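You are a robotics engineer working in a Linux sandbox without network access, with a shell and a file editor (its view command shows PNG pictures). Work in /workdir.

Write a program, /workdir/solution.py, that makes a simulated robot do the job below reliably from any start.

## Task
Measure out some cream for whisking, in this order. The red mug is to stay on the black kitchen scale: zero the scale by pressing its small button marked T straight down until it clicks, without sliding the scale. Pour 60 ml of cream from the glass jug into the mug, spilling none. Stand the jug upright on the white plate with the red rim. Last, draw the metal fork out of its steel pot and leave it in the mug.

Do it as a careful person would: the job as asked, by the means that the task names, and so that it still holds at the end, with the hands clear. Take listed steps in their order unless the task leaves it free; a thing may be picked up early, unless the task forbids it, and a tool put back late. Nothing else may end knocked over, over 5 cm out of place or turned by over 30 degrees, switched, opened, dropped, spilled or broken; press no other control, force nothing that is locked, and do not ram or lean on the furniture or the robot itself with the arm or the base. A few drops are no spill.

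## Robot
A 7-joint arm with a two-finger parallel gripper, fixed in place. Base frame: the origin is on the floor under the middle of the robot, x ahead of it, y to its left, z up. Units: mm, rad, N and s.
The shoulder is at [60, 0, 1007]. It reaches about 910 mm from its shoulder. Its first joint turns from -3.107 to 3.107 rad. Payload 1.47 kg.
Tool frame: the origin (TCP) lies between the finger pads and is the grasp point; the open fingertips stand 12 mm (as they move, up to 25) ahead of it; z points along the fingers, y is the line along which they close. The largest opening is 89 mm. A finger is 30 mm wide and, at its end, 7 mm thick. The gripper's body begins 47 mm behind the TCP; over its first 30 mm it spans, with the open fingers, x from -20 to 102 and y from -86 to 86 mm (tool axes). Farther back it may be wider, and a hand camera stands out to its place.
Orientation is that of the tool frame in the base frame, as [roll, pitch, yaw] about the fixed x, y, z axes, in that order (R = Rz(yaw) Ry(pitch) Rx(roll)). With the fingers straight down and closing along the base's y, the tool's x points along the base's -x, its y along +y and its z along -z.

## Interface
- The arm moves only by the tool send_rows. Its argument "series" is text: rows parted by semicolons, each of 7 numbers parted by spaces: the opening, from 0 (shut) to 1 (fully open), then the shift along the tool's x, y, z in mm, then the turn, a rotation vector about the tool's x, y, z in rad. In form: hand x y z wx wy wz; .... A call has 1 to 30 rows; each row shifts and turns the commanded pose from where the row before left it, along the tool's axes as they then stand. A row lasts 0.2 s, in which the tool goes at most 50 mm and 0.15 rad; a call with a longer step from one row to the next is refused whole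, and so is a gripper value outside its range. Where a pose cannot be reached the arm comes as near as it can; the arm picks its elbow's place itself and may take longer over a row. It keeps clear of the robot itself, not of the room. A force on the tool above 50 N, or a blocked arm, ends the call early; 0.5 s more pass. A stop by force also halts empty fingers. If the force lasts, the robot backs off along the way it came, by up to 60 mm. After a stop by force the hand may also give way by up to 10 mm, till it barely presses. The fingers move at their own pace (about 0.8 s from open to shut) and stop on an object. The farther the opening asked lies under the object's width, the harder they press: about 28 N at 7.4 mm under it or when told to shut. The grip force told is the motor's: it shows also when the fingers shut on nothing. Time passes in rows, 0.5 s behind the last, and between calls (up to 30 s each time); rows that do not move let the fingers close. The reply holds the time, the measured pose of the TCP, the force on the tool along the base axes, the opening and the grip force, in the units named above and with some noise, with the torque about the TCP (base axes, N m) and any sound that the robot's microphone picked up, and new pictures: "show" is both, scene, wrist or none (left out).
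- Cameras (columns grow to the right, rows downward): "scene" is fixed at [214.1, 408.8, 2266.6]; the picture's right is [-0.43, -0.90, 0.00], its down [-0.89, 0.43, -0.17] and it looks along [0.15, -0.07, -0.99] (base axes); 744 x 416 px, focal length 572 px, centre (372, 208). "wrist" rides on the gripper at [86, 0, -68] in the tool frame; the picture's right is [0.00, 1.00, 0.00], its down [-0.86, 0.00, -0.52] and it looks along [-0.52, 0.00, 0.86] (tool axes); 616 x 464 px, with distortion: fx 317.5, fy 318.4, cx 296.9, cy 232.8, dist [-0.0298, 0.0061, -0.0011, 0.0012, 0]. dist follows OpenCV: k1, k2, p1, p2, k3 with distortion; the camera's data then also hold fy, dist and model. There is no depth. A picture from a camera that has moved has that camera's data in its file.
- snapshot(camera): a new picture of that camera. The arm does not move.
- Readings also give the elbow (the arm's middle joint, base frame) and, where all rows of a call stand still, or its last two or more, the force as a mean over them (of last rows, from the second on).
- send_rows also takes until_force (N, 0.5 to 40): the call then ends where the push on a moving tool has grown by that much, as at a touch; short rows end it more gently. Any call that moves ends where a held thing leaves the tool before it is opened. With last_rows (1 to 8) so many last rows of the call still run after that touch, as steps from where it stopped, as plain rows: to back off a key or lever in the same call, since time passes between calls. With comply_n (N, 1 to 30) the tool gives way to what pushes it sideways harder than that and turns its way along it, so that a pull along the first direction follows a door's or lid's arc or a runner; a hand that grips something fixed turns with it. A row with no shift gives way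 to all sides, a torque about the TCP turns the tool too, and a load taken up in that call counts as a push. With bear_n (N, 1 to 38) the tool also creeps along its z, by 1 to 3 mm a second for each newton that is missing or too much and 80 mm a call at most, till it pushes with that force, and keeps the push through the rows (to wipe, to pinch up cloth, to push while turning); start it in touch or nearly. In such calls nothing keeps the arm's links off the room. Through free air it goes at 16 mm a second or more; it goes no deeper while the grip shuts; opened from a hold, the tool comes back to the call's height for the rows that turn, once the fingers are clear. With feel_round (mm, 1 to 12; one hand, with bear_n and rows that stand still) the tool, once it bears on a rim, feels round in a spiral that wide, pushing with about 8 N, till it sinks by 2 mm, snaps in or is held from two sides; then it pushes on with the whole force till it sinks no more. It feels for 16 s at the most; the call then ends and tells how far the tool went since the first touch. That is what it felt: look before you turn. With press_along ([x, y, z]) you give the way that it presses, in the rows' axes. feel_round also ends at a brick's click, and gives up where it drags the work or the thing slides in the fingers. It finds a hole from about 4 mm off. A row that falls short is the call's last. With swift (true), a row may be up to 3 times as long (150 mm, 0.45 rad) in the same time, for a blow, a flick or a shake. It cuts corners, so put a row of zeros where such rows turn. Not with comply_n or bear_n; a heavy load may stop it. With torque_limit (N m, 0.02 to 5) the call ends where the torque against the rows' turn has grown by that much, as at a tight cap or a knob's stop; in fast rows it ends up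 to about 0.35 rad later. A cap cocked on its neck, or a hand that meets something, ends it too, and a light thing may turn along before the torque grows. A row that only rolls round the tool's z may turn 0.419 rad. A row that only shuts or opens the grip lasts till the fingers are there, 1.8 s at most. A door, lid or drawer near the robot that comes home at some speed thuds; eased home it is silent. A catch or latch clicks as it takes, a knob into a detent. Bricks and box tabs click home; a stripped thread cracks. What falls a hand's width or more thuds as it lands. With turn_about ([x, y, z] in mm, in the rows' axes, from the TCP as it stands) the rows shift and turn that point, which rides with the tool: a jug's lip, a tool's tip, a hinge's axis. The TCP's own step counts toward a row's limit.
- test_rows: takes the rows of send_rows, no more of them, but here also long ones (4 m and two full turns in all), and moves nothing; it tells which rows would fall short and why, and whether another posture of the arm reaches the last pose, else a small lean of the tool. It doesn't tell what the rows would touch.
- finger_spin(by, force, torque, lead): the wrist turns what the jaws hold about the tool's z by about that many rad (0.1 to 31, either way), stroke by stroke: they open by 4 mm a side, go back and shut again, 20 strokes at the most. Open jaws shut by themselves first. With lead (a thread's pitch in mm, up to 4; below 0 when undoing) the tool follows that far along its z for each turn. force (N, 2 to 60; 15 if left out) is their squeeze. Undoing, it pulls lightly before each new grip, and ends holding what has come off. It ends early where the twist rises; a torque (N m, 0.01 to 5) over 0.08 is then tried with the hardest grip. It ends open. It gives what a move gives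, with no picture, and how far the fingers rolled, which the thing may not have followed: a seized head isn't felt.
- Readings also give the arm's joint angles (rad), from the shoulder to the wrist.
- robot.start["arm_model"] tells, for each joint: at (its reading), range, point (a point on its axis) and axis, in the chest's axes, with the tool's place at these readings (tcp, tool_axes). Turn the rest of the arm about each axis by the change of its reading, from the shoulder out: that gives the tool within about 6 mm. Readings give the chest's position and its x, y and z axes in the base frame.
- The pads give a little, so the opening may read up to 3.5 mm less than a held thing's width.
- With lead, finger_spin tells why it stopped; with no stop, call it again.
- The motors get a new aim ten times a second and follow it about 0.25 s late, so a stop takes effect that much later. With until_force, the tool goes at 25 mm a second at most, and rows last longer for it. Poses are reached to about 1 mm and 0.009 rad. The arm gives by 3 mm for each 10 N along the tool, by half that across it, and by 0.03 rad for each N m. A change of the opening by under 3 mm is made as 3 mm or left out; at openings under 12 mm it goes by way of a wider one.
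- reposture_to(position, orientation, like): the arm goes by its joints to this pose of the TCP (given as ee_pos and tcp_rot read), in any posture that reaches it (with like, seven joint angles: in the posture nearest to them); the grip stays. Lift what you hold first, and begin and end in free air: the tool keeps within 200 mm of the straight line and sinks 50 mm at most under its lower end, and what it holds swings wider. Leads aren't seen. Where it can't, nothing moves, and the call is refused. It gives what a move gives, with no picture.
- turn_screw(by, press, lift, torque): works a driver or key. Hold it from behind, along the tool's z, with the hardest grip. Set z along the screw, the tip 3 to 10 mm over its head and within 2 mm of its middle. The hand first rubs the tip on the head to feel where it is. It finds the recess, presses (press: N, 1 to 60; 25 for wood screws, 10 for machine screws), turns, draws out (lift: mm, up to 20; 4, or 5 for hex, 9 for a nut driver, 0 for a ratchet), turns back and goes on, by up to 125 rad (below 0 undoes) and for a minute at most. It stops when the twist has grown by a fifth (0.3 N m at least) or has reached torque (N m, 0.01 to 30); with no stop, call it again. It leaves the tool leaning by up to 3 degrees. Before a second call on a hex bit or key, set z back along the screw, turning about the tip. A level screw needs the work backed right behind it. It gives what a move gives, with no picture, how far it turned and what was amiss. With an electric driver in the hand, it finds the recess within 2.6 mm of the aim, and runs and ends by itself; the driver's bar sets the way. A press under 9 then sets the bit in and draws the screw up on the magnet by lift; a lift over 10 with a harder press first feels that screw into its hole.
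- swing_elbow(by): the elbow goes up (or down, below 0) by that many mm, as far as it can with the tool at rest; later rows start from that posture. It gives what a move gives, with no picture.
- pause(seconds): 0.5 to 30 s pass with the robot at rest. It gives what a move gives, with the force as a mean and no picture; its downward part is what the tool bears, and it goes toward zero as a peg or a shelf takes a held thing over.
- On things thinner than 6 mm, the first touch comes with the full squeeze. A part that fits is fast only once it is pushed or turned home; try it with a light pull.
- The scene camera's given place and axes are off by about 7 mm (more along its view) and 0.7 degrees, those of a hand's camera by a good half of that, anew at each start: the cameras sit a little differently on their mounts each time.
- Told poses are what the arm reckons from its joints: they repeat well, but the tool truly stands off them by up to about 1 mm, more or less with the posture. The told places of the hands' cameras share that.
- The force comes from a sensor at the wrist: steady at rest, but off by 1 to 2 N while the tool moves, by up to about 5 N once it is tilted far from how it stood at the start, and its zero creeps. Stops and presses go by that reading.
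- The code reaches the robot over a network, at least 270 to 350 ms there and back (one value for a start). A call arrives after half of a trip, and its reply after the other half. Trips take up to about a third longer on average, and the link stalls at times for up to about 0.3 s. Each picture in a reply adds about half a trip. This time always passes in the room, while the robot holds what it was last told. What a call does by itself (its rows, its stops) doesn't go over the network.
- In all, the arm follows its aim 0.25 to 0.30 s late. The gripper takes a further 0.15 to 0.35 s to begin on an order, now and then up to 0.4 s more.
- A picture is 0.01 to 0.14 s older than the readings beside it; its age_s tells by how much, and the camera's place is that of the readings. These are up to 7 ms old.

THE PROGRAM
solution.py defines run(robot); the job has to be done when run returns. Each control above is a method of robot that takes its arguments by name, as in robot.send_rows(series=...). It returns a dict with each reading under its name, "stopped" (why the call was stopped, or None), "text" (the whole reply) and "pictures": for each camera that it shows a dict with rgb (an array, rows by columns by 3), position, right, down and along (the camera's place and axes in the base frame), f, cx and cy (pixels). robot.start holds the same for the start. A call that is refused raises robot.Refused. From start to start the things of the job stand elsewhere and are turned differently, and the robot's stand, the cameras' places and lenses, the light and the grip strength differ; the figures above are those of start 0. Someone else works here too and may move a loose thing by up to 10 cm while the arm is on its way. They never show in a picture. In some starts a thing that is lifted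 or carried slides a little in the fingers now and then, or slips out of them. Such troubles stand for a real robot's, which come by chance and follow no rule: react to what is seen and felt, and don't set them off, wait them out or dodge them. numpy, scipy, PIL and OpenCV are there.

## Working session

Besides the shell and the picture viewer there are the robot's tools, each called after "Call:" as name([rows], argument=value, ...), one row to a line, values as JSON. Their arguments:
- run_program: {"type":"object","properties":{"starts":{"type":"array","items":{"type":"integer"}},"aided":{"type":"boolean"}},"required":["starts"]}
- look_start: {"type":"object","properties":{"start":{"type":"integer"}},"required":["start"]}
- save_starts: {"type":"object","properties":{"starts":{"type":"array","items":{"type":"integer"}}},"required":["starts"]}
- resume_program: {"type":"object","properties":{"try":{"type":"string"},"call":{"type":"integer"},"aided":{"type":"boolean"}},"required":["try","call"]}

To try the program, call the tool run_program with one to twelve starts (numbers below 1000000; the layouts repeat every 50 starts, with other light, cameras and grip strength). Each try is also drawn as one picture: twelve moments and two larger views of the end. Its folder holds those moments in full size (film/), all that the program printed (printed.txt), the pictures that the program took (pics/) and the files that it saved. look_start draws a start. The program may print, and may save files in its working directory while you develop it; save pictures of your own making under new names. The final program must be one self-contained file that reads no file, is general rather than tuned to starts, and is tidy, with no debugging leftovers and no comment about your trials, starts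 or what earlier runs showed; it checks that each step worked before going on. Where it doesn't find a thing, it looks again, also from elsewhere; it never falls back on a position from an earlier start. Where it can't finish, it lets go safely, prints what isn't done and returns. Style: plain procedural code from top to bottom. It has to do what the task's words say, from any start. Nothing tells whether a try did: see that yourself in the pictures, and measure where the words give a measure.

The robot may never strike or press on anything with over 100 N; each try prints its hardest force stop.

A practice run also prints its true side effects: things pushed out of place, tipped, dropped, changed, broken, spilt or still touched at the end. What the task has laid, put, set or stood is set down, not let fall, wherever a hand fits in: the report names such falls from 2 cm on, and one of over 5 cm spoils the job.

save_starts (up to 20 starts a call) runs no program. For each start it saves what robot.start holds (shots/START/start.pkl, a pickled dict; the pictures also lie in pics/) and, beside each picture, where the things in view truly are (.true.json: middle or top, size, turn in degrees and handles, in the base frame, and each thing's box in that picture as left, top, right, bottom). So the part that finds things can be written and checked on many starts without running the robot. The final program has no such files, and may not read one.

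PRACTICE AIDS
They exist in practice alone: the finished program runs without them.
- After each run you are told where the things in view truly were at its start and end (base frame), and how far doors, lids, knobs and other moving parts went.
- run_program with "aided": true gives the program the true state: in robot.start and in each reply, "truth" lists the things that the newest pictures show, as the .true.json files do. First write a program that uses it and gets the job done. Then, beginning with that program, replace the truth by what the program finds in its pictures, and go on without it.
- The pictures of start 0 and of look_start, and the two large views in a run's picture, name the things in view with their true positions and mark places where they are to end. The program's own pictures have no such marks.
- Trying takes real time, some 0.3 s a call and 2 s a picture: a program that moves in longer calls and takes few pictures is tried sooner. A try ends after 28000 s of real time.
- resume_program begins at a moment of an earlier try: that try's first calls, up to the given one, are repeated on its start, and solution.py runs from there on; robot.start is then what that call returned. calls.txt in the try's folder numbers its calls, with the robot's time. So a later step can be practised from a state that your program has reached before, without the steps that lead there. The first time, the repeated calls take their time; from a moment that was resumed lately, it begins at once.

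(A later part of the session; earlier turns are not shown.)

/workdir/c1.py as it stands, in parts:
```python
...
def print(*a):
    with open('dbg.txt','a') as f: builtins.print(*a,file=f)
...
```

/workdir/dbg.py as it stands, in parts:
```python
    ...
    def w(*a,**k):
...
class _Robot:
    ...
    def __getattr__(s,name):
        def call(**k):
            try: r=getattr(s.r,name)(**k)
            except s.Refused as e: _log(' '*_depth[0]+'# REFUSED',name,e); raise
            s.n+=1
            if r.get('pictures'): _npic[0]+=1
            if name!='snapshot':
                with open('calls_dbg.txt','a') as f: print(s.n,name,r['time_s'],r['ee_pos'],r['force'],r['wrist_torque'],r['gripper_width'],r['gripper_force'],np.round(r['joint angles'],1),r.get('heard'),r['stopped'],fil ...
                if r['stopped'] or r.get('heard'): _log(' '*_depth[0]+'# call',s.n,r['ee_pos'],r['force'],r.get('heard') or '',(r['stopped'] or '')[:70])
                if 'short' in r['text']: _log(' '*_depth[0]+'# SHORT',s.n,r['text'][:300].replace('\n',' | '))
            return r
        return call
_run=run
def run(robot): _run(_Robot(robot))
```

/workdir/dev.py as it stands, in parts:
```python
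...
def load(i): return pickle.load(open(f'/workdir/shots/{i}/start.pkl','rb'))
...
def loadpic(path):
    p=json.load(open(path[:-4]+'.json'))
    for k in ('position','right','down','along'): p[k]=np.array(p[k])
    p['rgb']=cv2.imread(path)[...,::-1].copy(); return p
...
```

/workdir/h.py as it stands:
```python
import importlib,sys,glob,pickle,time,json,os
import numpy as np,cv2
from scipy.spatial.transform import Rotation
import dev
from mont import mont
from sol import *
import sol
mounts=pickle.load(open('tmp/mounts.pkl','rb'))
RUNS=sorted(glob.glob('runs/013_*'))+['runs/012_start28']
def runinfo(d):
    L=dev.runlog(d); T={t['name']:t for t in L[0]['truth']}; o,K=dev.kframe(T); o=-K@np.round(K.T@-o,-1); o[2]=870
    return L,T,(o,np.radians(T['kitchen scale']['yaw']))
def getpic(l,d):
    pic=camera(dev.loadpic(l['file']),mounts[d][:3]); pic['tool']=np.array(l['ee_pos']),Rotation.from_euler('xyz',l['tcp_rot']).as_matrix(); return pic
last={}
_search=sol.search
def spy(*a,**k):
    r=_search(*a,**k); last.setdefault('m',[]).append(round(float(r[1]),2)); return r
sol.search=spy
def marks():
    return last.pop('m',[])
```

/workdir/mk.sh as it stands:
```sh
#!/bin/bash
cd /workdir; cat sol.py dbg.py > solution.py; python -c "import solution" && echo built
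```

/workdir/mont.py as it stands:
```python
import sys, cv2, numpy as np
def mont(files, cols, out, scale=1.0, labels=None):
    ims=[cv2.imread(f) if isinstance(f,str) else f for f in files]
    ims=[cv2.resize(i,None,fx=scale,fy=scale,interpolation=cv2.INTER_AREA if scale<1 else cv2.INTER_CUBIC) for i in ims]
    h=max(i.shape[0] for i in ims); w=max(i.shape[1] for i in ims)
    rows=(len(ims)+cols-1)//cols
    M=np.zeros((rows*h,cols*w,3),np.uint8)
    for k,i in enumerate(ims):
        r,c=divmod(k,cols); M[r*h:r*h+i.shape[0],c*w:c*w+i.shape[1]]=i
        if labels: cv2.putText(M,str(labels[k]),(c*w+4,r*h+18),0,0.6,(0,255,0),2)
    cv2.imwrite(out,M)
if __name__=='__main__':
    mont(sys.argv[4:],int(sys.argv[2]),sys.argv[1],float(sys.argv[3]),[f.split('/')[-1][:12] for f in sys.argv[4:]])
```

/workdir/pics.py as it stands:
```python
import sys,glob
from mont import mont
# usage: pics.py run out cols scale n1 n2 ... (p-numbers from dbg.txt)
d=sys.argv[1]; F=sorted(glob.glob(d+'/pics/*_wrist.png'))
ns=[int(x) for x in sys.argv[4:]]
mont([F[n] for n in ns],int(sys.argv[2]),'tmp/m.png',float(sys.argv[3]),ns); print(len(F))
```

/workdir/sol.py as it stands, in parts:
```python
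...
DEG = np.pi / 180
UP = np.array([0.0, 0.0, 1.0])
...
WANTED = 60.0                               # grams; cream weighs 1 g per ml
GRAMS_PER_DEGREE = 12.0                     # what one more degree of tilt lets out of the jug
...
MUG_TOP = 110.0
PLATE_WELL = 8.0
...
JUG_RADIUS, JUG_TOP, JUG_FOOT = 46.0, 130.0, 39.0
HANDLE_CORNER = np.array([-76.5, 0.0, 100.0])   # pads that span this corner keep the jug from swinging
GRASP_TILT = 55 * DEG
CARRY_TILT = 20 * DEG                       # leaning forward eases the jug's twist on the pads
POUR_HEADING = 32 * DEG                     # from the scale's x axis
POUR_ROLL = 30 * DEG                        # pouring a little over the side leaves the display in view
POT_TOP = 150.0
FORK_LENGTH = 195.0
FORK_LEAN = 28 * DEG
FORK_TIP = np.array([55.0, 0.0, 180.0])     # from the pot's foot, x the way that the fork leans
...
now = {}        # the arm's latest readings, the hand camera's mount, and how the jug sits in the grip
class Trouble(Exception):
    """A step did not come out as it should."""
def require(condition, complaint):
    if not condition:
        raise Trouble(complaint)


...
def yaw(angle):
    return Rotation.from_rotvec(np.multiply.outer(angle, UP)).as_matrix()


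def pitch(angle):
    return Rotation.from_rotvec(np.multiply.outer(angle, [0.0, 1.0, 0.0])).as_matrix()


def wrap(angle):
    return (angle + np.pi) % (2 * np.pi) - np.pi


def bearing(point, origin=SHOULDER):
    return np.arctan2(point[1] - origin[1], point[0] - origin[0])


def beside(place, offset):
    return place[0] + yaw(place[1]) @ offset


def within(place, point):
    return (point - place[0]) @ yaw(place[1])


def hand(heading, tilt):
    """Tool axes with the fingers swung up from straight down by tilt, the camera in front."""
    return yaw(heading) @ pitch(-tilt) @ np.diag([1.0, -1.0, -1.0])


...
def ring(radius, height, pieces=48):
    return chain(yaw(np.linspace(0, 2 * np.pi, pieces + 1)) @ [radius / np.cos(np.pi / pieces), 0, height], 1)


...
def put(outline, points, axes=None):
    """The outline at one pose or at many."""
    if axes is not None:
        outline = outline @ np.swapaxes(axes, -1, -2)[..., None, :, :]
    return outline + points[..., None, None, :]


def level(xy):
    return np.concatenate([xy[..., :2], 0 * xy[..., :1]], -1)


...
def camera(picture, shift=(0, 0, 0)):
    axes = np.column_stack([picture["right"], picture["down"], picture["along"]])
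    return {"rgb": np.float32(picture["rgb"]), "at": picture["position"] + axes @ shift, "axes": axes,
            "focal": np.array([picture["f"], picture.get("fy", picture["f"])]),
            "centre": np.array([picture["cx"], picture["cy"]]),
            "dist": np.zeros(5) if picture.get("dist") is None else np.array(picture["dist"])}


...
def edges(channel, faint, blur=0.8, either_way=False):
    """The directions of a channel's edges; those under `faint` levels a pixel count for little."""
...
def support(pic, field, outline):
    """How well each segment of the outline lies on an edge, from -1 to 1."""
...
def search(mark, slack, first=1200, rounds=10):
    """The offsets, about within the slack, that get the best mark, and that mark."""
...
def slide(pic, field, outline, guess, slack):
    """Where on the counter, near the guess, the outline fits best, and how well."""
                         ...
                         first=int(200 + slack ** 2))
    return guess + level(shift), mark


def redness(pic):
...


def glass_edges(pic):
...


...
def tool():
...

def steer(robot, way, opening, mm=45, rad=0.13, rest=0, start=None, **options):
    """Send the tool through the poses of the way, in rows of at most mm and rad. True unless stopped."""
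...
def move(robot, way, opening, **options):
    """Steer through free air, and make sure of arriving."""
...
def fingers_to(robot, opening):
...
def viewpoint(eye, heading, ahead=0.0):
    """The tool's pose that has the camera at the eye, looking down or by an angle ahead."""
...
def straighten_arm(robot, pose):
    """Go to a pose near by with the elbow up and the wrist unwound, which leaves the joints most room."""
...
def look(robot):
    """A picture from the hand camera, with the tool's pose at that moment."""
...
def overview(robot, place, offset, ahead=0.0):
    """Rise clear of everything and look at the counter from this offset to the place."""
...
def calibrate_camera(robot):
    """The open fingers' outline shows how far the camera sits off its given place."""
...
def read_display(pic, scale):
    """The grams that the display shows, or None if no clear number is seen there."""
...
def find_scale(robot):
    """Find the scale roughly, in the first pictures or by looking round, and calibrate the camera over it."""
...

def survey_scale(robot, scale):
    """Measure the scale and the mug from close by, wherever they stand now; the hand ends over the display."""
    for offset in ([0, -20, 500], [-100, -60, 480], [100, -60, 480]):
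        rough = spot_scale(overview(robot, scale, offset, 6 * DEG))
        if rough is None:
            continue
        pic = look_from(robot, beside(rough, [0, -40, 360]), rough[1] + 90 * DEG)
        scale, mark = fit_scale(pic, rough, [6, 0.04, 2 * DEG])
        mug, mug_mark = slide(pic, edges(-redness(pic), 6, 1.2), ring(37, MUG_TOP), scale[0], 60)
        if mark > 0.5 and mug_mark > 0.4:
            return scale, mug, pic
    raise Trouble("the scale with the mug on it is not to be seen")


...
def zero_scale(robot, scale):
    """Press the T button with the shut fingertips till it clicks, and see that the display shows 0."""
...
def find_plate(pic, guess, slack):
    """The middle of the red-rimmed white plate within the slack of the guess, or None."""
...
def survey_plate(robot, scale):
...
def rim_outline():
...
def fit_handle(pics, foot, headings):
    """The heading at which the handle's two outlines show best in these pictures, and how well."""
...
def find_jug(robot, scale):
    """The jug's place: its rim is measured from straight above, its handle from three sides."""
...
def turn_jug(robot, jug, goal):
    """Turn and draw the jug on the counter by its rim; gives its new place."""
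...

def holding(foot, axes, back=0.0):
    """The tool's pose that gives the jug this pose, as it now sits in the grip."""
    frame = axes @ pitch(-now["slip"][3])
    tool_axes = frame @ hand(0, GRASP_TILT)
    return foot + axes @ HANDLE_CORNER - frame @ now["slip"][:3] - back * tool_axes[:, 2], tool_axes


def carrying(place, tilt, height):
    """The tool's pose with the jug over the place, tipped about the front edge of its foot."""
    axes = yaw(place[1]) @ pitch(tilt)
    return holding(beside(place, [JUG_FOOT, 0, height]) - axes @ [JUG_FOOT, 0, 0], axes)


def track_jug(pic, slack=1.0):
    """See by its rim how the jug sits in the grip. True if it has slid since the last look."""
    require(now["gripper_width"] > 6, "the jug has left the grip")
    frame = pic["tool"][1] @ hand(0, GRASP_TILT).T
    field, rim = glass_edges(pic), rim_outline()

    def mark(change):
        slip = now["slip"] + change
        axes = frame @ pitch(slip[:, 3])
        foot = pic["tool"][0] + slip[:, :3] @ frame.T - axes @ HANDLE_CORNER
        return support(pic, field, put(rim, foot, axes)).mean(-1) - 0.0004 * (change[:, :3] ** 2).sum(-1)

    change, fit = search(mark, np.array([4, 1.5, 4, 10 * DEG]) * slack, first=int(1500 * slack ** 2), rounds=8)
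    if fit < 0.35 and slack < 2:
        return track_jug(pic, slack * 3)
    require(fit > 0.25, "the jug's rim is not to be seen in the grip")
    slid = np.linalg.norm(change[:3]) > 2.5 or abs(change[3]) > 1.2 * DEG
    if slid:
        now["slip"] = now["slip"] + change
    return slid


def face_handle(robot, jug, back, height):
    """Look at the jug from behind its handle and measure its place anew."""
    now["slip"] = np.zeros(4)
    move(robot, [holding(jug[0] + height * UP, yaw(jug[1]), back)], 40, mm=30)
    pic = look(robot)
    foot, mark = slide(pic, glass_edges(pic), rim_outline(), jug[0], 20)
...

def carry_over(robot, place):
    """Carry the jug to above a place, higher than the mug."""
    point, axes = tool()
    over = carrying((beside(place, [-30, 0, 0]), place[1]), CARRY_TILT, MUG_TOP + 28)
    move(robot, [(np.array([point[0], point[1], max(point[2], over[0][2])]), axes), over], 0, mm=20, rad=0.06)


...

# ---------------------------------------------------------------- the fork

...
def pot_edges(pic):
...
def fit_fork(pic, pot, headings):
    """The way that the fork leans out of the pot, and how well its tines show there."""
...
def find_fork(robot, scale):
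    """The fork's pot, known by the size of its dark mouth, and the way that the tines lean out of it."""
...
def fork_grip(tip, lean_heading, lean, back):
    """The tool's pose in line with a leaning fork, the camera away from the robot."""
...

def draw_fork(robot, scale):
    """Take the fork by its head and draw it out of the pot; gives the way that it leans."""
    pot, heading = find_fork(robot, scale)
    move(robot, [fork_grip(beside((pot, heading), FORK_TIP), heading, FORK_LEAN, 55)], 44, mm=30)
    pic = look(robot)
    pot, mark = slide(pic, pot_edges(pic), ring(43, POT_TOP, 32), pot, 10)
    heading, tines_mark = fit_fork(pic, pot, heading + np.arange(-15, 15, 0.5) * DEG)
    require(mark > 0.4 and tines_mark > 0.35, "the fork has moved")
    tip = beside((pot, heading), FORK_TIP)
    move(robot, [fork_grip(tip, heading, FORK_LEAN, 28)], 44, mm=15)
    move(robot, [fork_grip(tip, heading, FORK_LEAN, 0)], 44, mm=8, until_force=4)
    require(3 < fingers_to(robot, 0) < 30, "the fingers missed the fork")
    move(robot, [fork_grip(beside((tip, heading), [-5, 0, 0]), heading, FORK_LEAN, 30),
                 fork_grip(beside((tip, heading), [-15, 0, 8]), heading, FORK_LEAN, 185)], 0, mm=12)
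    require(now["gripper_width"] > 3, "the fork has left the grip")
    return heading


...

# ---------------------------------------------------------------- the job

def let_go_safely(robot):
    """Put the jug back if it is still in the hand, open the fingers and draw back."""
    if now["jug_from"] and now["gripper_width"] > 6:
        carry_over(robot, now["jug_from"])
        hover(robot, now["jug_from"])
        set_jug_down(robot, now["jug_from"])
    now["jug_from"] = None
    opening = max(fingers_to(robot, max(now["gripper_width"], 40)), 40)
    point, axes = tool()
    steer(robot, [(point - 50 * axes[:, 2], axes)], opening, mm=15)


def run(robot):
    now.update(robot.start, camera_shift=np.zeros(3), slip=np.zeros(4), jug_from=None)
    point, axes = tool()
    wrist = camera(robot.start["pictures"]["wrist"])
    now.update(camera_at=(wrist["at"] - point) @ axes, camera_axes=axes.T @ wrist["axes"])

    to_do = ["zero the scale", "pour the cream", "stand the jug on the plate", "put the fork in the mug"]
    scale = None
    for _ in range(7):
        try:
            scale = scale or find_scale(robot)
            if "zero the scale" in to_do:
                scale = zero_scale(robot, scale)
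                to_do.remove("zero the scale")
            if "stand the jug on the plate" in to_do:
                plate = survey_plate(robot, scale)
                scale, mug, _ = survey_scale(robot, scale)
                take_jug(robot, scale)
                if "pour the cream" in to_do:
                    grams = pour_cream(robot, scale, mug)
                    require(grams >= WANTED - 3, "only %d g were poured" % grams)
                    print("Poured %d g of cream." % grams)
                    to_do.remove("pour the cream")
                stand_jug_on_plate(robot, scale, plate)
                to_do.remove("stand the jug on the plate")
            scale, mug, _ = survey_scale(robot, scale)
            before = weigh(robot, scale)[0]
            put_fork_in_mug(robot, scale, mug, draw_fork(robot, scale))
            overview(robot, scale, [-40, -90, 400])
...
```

```bash
cd /workdir && cp sol.py sol_v1.py && python - <<'EOF'
s=open('sol.py').read()
def between(a,b): return s[s.index(a):s.index(b)]
s=s.replace("HANDLE_CORNER = np.array([-76.5, 0.0, 100.0])   # pads that span this corner keep the jug from swinging",
"HANDLE_GRIP = np.array([-73.0, 0.0, 98.5])  # here the fingertips bear on the wall, so the jug cannot swing")
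s=s.replace("HANDLE_CORNER","HANDLE_GRIP")

s=s.replace('''        mug, mug_mark = slide(pic, edges(-redness(pic), 6, 1.2), ring(37, MUG_TOP), scale[0], 60)
        if mark > 0.5 and mug_mark > 0.4:
''','''        mug = find_mug(pic, scale[0])
        if mark > 0.5 and mug is not None:
''')
s=s.replace('''def survey_scale(robot, scale):''','''def find_mug(pic, guess):
    """The point of the counter under the middle of the mug's red rim, or None."""
    mug, mark = slide(pic, edges(-redness(pic), 6, 1.2), ring(37, MUG_TOP), guess, 60)
    return mug if mark > 0.4 else None


def survey_scale(robot, scale):''')

s=s.replace(between('def holding(','# ---------------------------------------------------------------- the fork'),'''def holding(foot, axes, back=0.0):
    """The tool's pose that gives the jug this pose, as it now sits in the grip."""
    frame = axes @ pitch(-now["slip"][3])
    tool_axes = frame @ hand(0, GRASP_TILT)
    return foot + axes @ HANDLE_GRIP - frame @ now["slip"][:3] - back * tool_axes[:, 2], tool_axes


def held(tool_pose, slip):
    """The jug's pose in a tool at this pose, for one slip (a shift and a swing) or for many."""
    frame = tool_pose[1] @ hand(0, GRASP_TILT).T
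    axes = frame @ pitch(slip[..., 3])
    return tool_pose[0] + slip[..., :3] @ frame.T - axes @ HANDLE_GRIP, axes


def carry_tilt():
    """A jug that has swung in the grip is left to hang so."""
    return CARRY_TILT + max(now["slip"][3], 0)


def carrying(place, tilt, height):
    """The tool's pose with the jug over the place, tipped about the front edge of its foot."""
    axes = yaw(place[1]) @ pitch(tilt)
    return holding(beside(place, [JUG_FOOT, 0, height]) - axes @ [JUG_FOOT, 0, 0], axes)


def track_jug(pic):
    """See by its rim how the jug sits in the grip; False if the rim does not show."""
    require(now["gripper_width"] > 6, "the jug has left the grip")
    field, rim = glass_edges(pic), rim_outline()
    for guess, slack, tries in ((now["slip"], [4, 2, 4, 6 * DEG], 1500),
                                ([0, 0, -14, 20 * DEG], [12, 5, 26, 35 * DEG], 40000)):
        change, mark = search(lambda x: support(pic, field, put(rim, *held(pic["tool"], guess + x))).mean(-1),
                              slack, tries)
        if mark > 0.36:
            now["slip"] = guess + change
            return True
    return False


def check_grip(pic):
    require(track_jug(pic), "the jug's rim is not to be seen in the grip")
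    require(now["slip"][2] > -7 and now["slip"][3] < 9 * DEG, "the jug has slid in the fingers")


def face_handle(robot, jug, back, height):
    """Look at the jug from behind its handle and measure its place anew."""
    now["slip"] = np.zeros(4)
    move(robot, [holding(jug[0] + height * UP, yaw(jug[1]), back)], 40, mm=30)
    pic = look(robot)
    foot, mark = slide(pic, glass_edges(pic), rim_outline(), jug[0], 20)
    heading, handle_mark = fit_handle([pic], foot, jug[1] + np.arange(-25, 26) * DEG)
    require(mark > 0.33 and handle_mark > 0.2, "the jug is not where it should be")
    return foot, heading


def lift_jug(robot, jug):
    """Take the jug by its handle, with the fingertips right up to its wall, and lift it a little."""
    jug = face_handle(robot, jug, 60, 35)
    jug = face_handle(robot, jug, 42, 0)
    jug = beside(jug, [2, 0, 0]), jug[1]
    move(robot, [carrying(jug, 0, 0)], 40, mm=10, until_force=6)
    require(8 < fingers_to(robot, 0) < 16, "the fingers missed the jug's handle")
    check_grip(look(robot))
    now["jug_from"] = jug
    move(robot, [carrying(jug, CARRY_TILT / 2, 3), carrying(jug, CARRY_TILT, 30)], 0, mm=12, rad=0.06)
    check_grip(look(robot))


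def take_jug(robot, scale):
    """Find the jug, bring its handle round to the hand if need be, and lift it."""
    jug = find_jug(robot, scale)
    for _ in range(4):
        x, y, _ = within(scale, jug[0])
        goal = beside(scale, [np.clip(x, -205, 205), -35 if abs(x) > 135 else y, 0]), \\
            scale[1] + POUR_HEADING + POUR_ROLL
        if abs(wrap(goal[1] - jug[1])) < 25 * DEG and -55 < within(goal, jug[0])[0] and y > -90:
            straighten_arm(robot, viewpoint(jug[0] + 340 * UP, scale[1] + 90 * DEG))
            lift_jug(robot, jug)
            return
        jug = turn_jug(robot, jug, goal)
        top = overview(robot, (jug[0], scale[1]), [0, 0, 340])
        foot, mark = slide(top, glass_edges(top), rim_outline(), jug[0], 25)
        require(mark > 0.42, "the jug did not follow the hand")
        jug = foot, fit_handle([top], foot, jug[1] + np.arange(-25, 26) * DEG)[0]
    raise Trouble("the jug's handle does not come round")


def carry_to(robot, place):
    """Carry the jug to just above a place; a long way goes higher than the mug."""
    point, axes = tool()
    way = [carrying(place, carry_tilt(), 35)]
    if np.linalg.norm(level(way[0][0] - point)) > 110:
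        over = carrying(place, carry_tilt(), MUG_TOP + 28)
        way = [(np.array([point[0], point[1], max(point[2], over[0][2])]), axes), over] + way
    move(robot, way, 0, mm=18, rad=0.06)


def set_jug_down(robot, ground):
    """Lower the jug onto the front edge of its foot, rock it upright, let go and draw the hand back."""
    def toe():
        foot, axes = held(tool(), now["slip"])
        return foot + JUG_FOOT * axes[:, 0], axes

    for _ in range(3):
        point, axes = tool()
        steer(robot, [(point - (toe()[0][2] - ground + 12) * UP, axes)], 0, mm=2.5, until_force=3.5)
        track_jug(look(robot))
        if toe()[0][2] < ground + 8:
            break
    edge, axes = toe()
    heading = np.arctan2(axes[1, 0], axes[0, 0])
    place = beside((edge, heading), [-JUG_FOOT, 0, 0]), heading
    steer(robot, [carrying(place, tilt, 1) for tilt in np.linspace(np.arcsin(-axes[2, 0]), 0, 5)], 0, mm=8, rad=0.06)
    steer(robot, [carrying(place, 0, -10)], 0, mm=2, until_force=3.5)
    fingers_to(robot, 40)
    now["jug_from"] = None
    point, axes = tool()
    steer(robot, [(point - 45 * axes[:, 2], axes)], 40, mm=15)


def pouring(scale, mug, tilt, before=15.0):
    """The tool's pose with the jug's lip that far before the mug's middle and its wall clear of the mug's rim."""
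    heading = scale[1] + POUR_HEADING
    tilt = max(tilt, carry_tilt())
    height = 10 + np.clip(41 - before, 0, None) * np.tan(92.6 * DEG - max(tilt, 32 * DEG)) + 0.5 * (before - 15)
    tipped = yaw(heading) @ pitch(tilt)
    lip = beside((mug, heading), [-before, 0, MUG_TOP + height])
    return holding(lip - tipped @ [JUG_RADIUS, 0, JUG_TOP], tipped @ yaw(POUR_ROLL))


def weigh(robot, scale):
    for _ in range(3):
        pic = look(robot)
        grams = read_display(pic, scale)
        if grams is not None:
            return grams, pic
    raise Trouble("the display cannot be read")


def dose(robot, scale, mug, tilt, grams):
    """Tilt on in ever finer steps till the display is about to show what is wanted; gives the last tilt."""
    begun, gain, aim, slip = grams, 0, pouring(scale, mug, tilt), now["slip"]
    while grams + 0.8 * gain < WANTED - 0.3:
        degrees = (WANTED - grams - 2.5 * gain) / GRAMS_PER_DEGREE
        if grams == begun:
            tilt += np.clip(0.5 * degrees, 0.15, 1.5) * DEG
        else:
            tilt += np.clip(0.3 * degrees, 0.12 if gain < 2 else 0, 0.6) * DEG
            now["first_tilt"] = tilt - 4 * DEG
        require(tilt < 95 * DEG, "the jug is empty")
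        start, aim = aim, pouring(scale, mug, tilt)
        move(robot, [aim], 0, mm=10, rad=0.03, start=start)
        shown, pic = weigh(robot, scale)
        require(-8 < shown - grams < 45, "the display jumps")
        gain, grams = max(shown - grams, 0), shown
        if grams + 0.8 * gain < WANTED - 0.3:
            check_grip(pic)
            now["slip"] = slip      # following the small changes would jolt the stream
    return tilt


def pour_cream(robot, scale, mug):
    """Pour from the lifted jug, and top up till the display at rest shows what is wanted; gives the grams."""
    move(robot, [pouring(scale, mug, CARRY_TILT, 80)], 0, mm=20, rad=0.06)
    grams, pic = weigh(robot, scale)
    if grams >= WANTED - 1:
        return grams
    check_grip(pic)
    seen = find_mug(pic, mug)
    require(seen is not None and np.linalg.norm(seen - mug) < 8, "the mug has moved")
    tilt = now["first_tilt"]
    try:
        move(robot, [pouring(scale, mug, 30 * DEG, 35), pouring(scale, mug, tilt - 9 * DEG)], 0, mm=10, rad=0.05)
        for _ in range(4):
            move(robot, [pouring(scale, mug, tilt)], 0, mm=8, rad=0.02)
            tilt = dose(robot, scale, mug, tilt, grams)
            move(robot, [pouring(scale, mug, tilt - 9 * DEG)], 0, mm=15, rad=0.08, rest=4)
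            grams = weigh(robot, scale)[0]
            if grams >= WANTED - 1:
                break
    finally:
        way_back = ((40 * DEG, 15), (30 * DEG, 35), (CARRY_TILT, 80))
        steer(robot, [pouring(scale, mug, *stage) for stage in way_back], 0, mm=14, rad=0.07)
    return weigh(robot, scale)[0]


def stand_jug_on_plate(robot, scale, plate):
    """Carry the jug to the plate, following it if it has moved, and see that the jug stands in its middle."""
    for _ in range(5):
        place = plate + PLATE_WELL * UP, bearing(plate, beside(scale, [0, -140, 0]))
        track_jug(look(robot))
        carry_to(robot, place)
        pic = look(robot)
        track_jug(pic)
        plate = find_plate(pic, plate, 130)
        require(plate is not None, "the plate is not to be seen past the jug")
        if np.linalg.norm(level(held(pic["tool"], now["slip"])[0] - plate)) > 15:
            continue
        set_jug_down(robot, place[0][2])
        jug = face_handle(robot, place, 60, 35)
        plate = find_plate(look(robot), plate, 130)
        require(plate is not None, "the plate is not to be seen round the jug")
        if np.linalg.norm(level(jug[0] - plate)) < 25:
            return
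        lift_jug(robot, jug)
    raise Trouble("the jug does not come to stand in the plate's middle")


''')

s=s.replace(between('def draw_fork(','# ---------------------------------------------------------------- the job'),'''def fork_end_at(place, x, z, lean):
    """The tool's pose with the held fork's lower end over the place, x along the way that it leans."""
    return fork_grip(beside(place, [x, 0, z]), place[1], lean, FORK_LENGTH)


def draw_fork(robot, scale):
    """Take the fork by its head and draw it out of the pot; gives the way that it leans."""
    pot, heading = find_fork(robot, scale)
    move(robot, [fork_grip(beside((pot, heading), FORK_TIP), heading, FORK_LEAN, 55)], 44, mm=30)
    pic = look(robot)
    pot, mark = slide(pic, pot_edges(pic), ring(43, POT_TOP, 32), pot, 10)
    heading, tines_mark = fit_fork(pic, pot, heading + np.arange(-15, 15, 0.5) * DEG)
    require(mark > 0.4 and tines_mark > 0.35, "the fork has moved")
    tip = beside((pot, heading), FORK_TIP)
    move(robot, [fork_grip(tip, heading, FORK_LEAN, 28)], 44, mm=15)
    move(robot, [fork_grip(tip, heading, FORK_LEAN, 0)], 44, mm=8, until_force=4)
    require(3 < fingers_to(robot, 0) < 30, "the fingers missed the fork")
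    way_out = ((-32, 35, FORK_LEAN), (-25, 85, 33 * DEG), (-12, 135, 42 * DEG), (5, POT_TOP + 35, 45 * DEG))
    move(robot, [fork_end_at((pot, heading), *stage) for stage in way_out], 0, mm=12, rad=0.06)
    require(now["gripper_width"] > 3, "the fork has left the grip")
    return heading


def put_fork_in_mug(robot, mug, heading):
    """Slide the fork in, leaning much as it will rest, till its end meets the mug's floor; then let go."""
    lean = 32 * DEG
    for x in (0, 15, -15):
        move(robot, [fork_end_at((mug, heading), x, POT_TOP + 25, lean)], 0, mm=22, rad=0.08)
        require(now["gripper_width"] > 3, "the fork has left the grip")
        seen = find_mug(look(robot), mug)
        place = mug if seen is None else seen, heading
        move(robot, [fork_end_at(place, x, MUG_TOP + 25, lean)], 0, mm=15)
        way_in = [fork_end_at(place, *stage, lean) for stage in ((x, MUG_TOP - 20), (-18, 50))]
        if steer(robot, way_in, 0, mm=5, until_force=6) or tool()[0][2] < way_in[1][0][2] + 15:
            break
    else:
        raise Trouble("the fork does not go into the mug")
    if steer(robot, [fork_end_at(place, -23, 32, lean)], 0, mm=2, until_force=5):
        steer(robot, [fork_end_at(place, -30, 16, lean)], 0, mm=1.5, until_force=3)
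    fingers_to(robot, 45)
    point, axes = tool()
    steer(robot, [(point - 80 * axes[:, 2], axes)], 45, mm=15)


''')

s=s[:s.index('def let_go_safely')]+'''def let_go_safely(robot):
    """Set down whatever is still in the hand, open the fingers and draw back."""
    if now["gripper_force"] > 10 and now["gripper_width"] > 3:
        if now["jug_from"]:
            foot, _ = held(tool(), now["slip"])
            if np.linalg.norm(level(foot - now["jug_from"][0])) > 35:
                carry_to(robot, now["jug_from"])
            set_jug_down(robot, now["jug_from"][0][2])
            return
        point, axes = tool()
        steer(robot, [(point - 200 * UP, axes)], 0, mm=4, until_force=4)
    now["jug_from"] = None
    opening = max(now["gripper_width"], 40)
    fingers_to(robot, opening)
    point, axes = tool()
    steer(robot, [(point - 50 * axes[:, 2], axes)], opening, mm=15)


def run(robot):
    now.update(robot.start, camera_shift=np.zeros(3), slip=np.zeros(4), jug_from=None, first_tilt=45 * DEG)
    point, axes = tool()
    wrist = camera(robot.start["pictures"]["wrist"])
    now.update(camera_at=(wrist["at"] - point) @ axes, camera_axes=axes.T @ wrist["axes"])

    to_do = ["zero the scale", "pour the cream", "stand the jug on the plate", "put the fork in the mug"]
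    scale = None
    for _ in range(8):
        try:
            scale = scale or find_scale(robot)
            if "zero the scale" in to_do:
                scale = zero_scale(robot, scale)
                to_do.remove("zero the scale")
            if "stand the jug on the plate" in to_do:
                plate = survey_plate(robot, scale)
                scale, mug, _ = survey_scale(robot, scale)
                take_jug(robot, scale)
                if "pour the cream" in to_do:
                    grams = pour_cream(robot, scale, mug)
                    require(grams >= WANTED - 2, "only %d g were poured" % grams)
                    print("Poured %d g of cream." % grams)
                    to_do.remove("pour the cream")
                stand_jug_on_plate(robot, scale, plate)
                to_do.remove("stand the jug on the plate")
            scale, mug, _ = survey_scale(robot, scale)
            if weigh(robot, scale)[0] < grams + 25:
                put_fork_in_mug(robot, mug, draw_fork(robot, scale))
                overview(robot, scale, [-40, -90, 400])
                require(weigh(robot, scale)[0] >= grams + 25, "the scale does not bear the fork")
            print("All done.")
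            return
        except (Trouble, robot.Refused) as trouble:
            print("While trying to %s: %s." % (to_do[0], trouble))
        try:
            let_go_safely(robot)
        except (Trouble, robot.Refused) as trouble:
            print("While letting go: %s." % trouble)
            if now["gripper_width"] > 6 and now["jug_from"]:
                set_jug_down(robot, now["jug_from"][0][2])
    print("Not done: %s." % ", ".join(to_do))
'''
open('sol.py','w').write(s)
d=open('dbg.py').read()
d=d.replace("carry_over","carry_to find_mug")
d=d.replace("def run(robot): _run(_Robot(robot))","""class _Cut(BaseException): pass
def run(robot):
    try: _run(_Robot(robot))
    except _Cut: print('CUT')""")
d=d.replace("            s.n+=1\n","            s.n+=1\n            if r.get('time_s',0)>400: raise _Cut()\n")
d=d.replace("r.get('heard'),r['stopped'],file=f)","r.get('elbow'),r.get('heard'),r['stopped'],file=f)")
d=d.replace("r['text'][:300].replace('\\n',' | ')","r['ee_pos'],r['text'][r['text'].find('elbow'):][:330].replace('\\n',' | ')")
open('dbg.py','w').write(d)
EOF
./mk.sh; python -m pyflakes sol.py 2>&1 | head
cat > t8.py <<'EOF'
from h import *
import re
def runpic(d,n):
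    F=sorted(glob.glob(d+'/pics/*_wrist.png')); p=dev.loadpic(F[n]); w=camera(dev.loadpic(F[0]))
    s=dev.load(int(d.split('start')[1])); P=np.array(s['ee_pos']); R=Rotation.from_euler('xyz',s['tcp_rot']).as_matrix()
    at=(w['at']-P)@R; ax=R.T@w['axes']
    pic=camera(p); A=Rotation.from_matrix(pic['axes']@ax.T).as_matrix(); pic['tool']=p['position']-A@at,A; return pic
if __name__=='__main__':
  d='runs/015_start8'
  raw=runpic(d,2); sol.look=lambda r:raw; now.update(gripper_width=88.8,camera_shift=np.zeros(3)); calibrate_camera(None); sh=now['camera_shift']; print(sh,marks())
  for n in (19,20,52,66,67,200,201,203,204,205):
    pic=runpic(d,n); pic['at']=pic['at']+pic['axes']@sh; now.update(slip=np.zeros(4),gripper_width=11); t0=time.time()
    print(n,track_jug(pic),(now['slip']/[1,1,1,DEG]).round(1),marks(),round(time.time()-t0,1),find_mug(pic,np.array([373.6, 388.6, 868.8])),marks())
EOF
python t8.py
```

```text
built
python3.13: No module named pyflakes
[ 0.36949616 -1.11211216 -0.8598569 ] [0.84]
19 True [ 3.2 -0.5 -0.1 -0.7] [0.61] 0.3 None [0.28]
20 True [ 3.4 -0.8 -0.5 -0.9] [0.66] 0.2 None [0.24]
52 True [ 5.8 -1.7 -2.8  8.2] [0.65] 0.1 [373.0512638  387.63581029 868.8       ] [0.84]Traceback (most recent call last):
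  File "/workdir/t8.py", line 13, in <module>
    print(n,track_jug(pic),(now['slip']/[1,1,1,DEG]).round(1),marks(),round(time.time()-t0,1),find_mug(pic,np.array([373.6, 388.6, 868.8])),marks())
            ~~~~~~~~~^^^^^
  File "/workdir/sol.py", line 608, in track_jug
    change, mark = search(lambda x: support(pic, field, put(rim, *held(pic["tool"], guess + x))).mean(-1),
                   ~~~~~~^^^^^^^^^^^^^^^^^^^^^^^^^^^^^^^^^^^^^^^^^^^^^^^^^^^^^^^^^^^^^^^^^^^^^^^^^^^^^^^^^
                          slack, tries)
                          ^^^^^^^^^^^^^
  File "/workdir/h.py", line 18, in spy
    r=_search(*a,**k); last.setdefault('m',[]).append(round(float(r[1]),2)); return r
  File "/workdir/sol.py", line 190, in search
    marks = mark(tries)
  File "/workdir/sol.py", line 608, in <lambda>
    change, mark = search(lambda x: support(pic, field, put(rim, *held(pic["tool"], guess + x))).mean(-1),
                                    ~~~~~~~^^^^^^^^^^^^^^^^^^^^^^^^^^^^^^^^^^^^^^^^^^^^^^^^^^^^^
  File "/workdir/sol.py", line 181, in support
    found = probe(directions, (ends[..., 0, :] + ends[..., 1, :]) / 2)
  File "/workdir/sol.py", line 157, in probe
    values = cv2.remap(image, np.float32(pixels).reshape(-1, pixels.shape[-2], 2), None, cv2.INTER_LINEAR)
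cv2.error: OpenCV(4.12.0) /io/opencv/modules/imgproc/src/imgwarp.cpp:1713: error: (-215:Assertion failed) dst.cols < SHRT_MAX && dst.rows < SHRT_MAX && src.cols < SHRT_MAX && src.rows < SHRT_MAX in function 'remap'
```

```bash
cd /workdir && sed -i 's/35 \* DEG\], 40000)/35 * DEG], 30000)/' sol.py && python t8.py; python pics.py runs/015_start8 3 0.7 19 20 21
```

```text
[ 0.36949616 -1.11211216 -0.8598569 ] [0.84]
19 True [ 3.2 -0.5 -0.1 -0.7] [0.61] 0.2 None [0.28]
20 True [ 3.4 -0.8 -0.5 -0.9] [0.66] 0.1 None [0.24]
52 True [ 5.8 -1.7 -2.8  8.2] [0.65] 0.2 [373.0512638  387.63581029 868.8       ] [0.84]
66 True [ -0.2  -0.3 -20.5   8.5] [0.21, 0.57] 5.2 None [0.26]
67 True [ -1.7  -1.  -17.2  22.3] [0.21, 0.63] 1.6 [373.67160044 387.79551727 868.8       ] [0.83]
200 True [  1.9  -2.8 -28.3  28.7] [0.05, 0.57] 2.9 [373.25834847 388.44352808 868.8       ] [0.83]
201 True [ -1.5   0.  -22.6  31.9] [0.13, 0.52] 1.6 None [0.05]
203 True [ -2.4   2.2 -15.3  54.3] [0.14, 0.39] 2.2 None [0.04]
204 False [0. 0. 0. 0.] [0.04, 0.12] 1.6 None [0.0]
205 False [0. 0. 0. 0.] [0.16, 0.21] 3.7 [371.4071368  388.91068741 868.8       ] [0.75]
281
```

View /workdir/tmp/m.png

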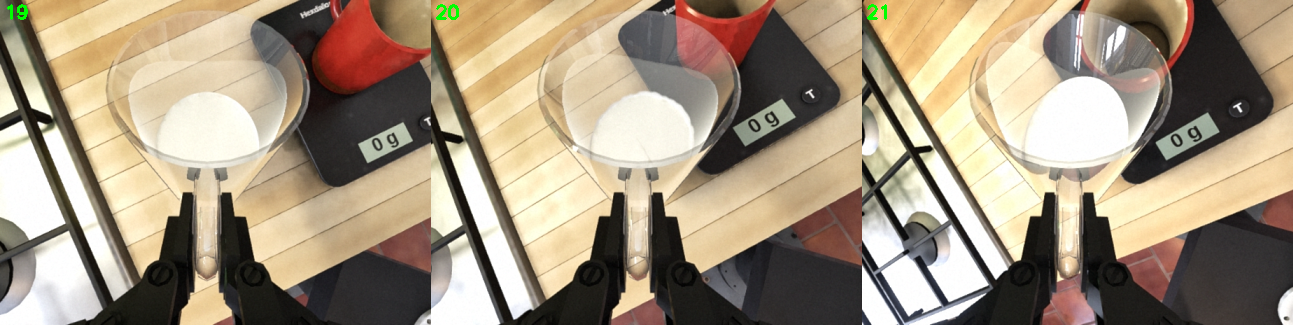

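```bash
cd /workdir && python - <<'EOF'
s=open('sol.py').read()
s=s.replace('''    move(robot, [pouring(scale, mug, CARRY_TILT, 80)], 0, mm=20, rad=0.06)
    grams, pic''','''    point, axes = pouring(scale, mug, CARRY_TILT, 80)
    move(robot, [(point + 70 * UP, axes)], 0, mm=20, rad=0.06)
    grams, pic''')
open('sol.py','w').write(s)
EOF
./mk.sh
```

```text
built
```

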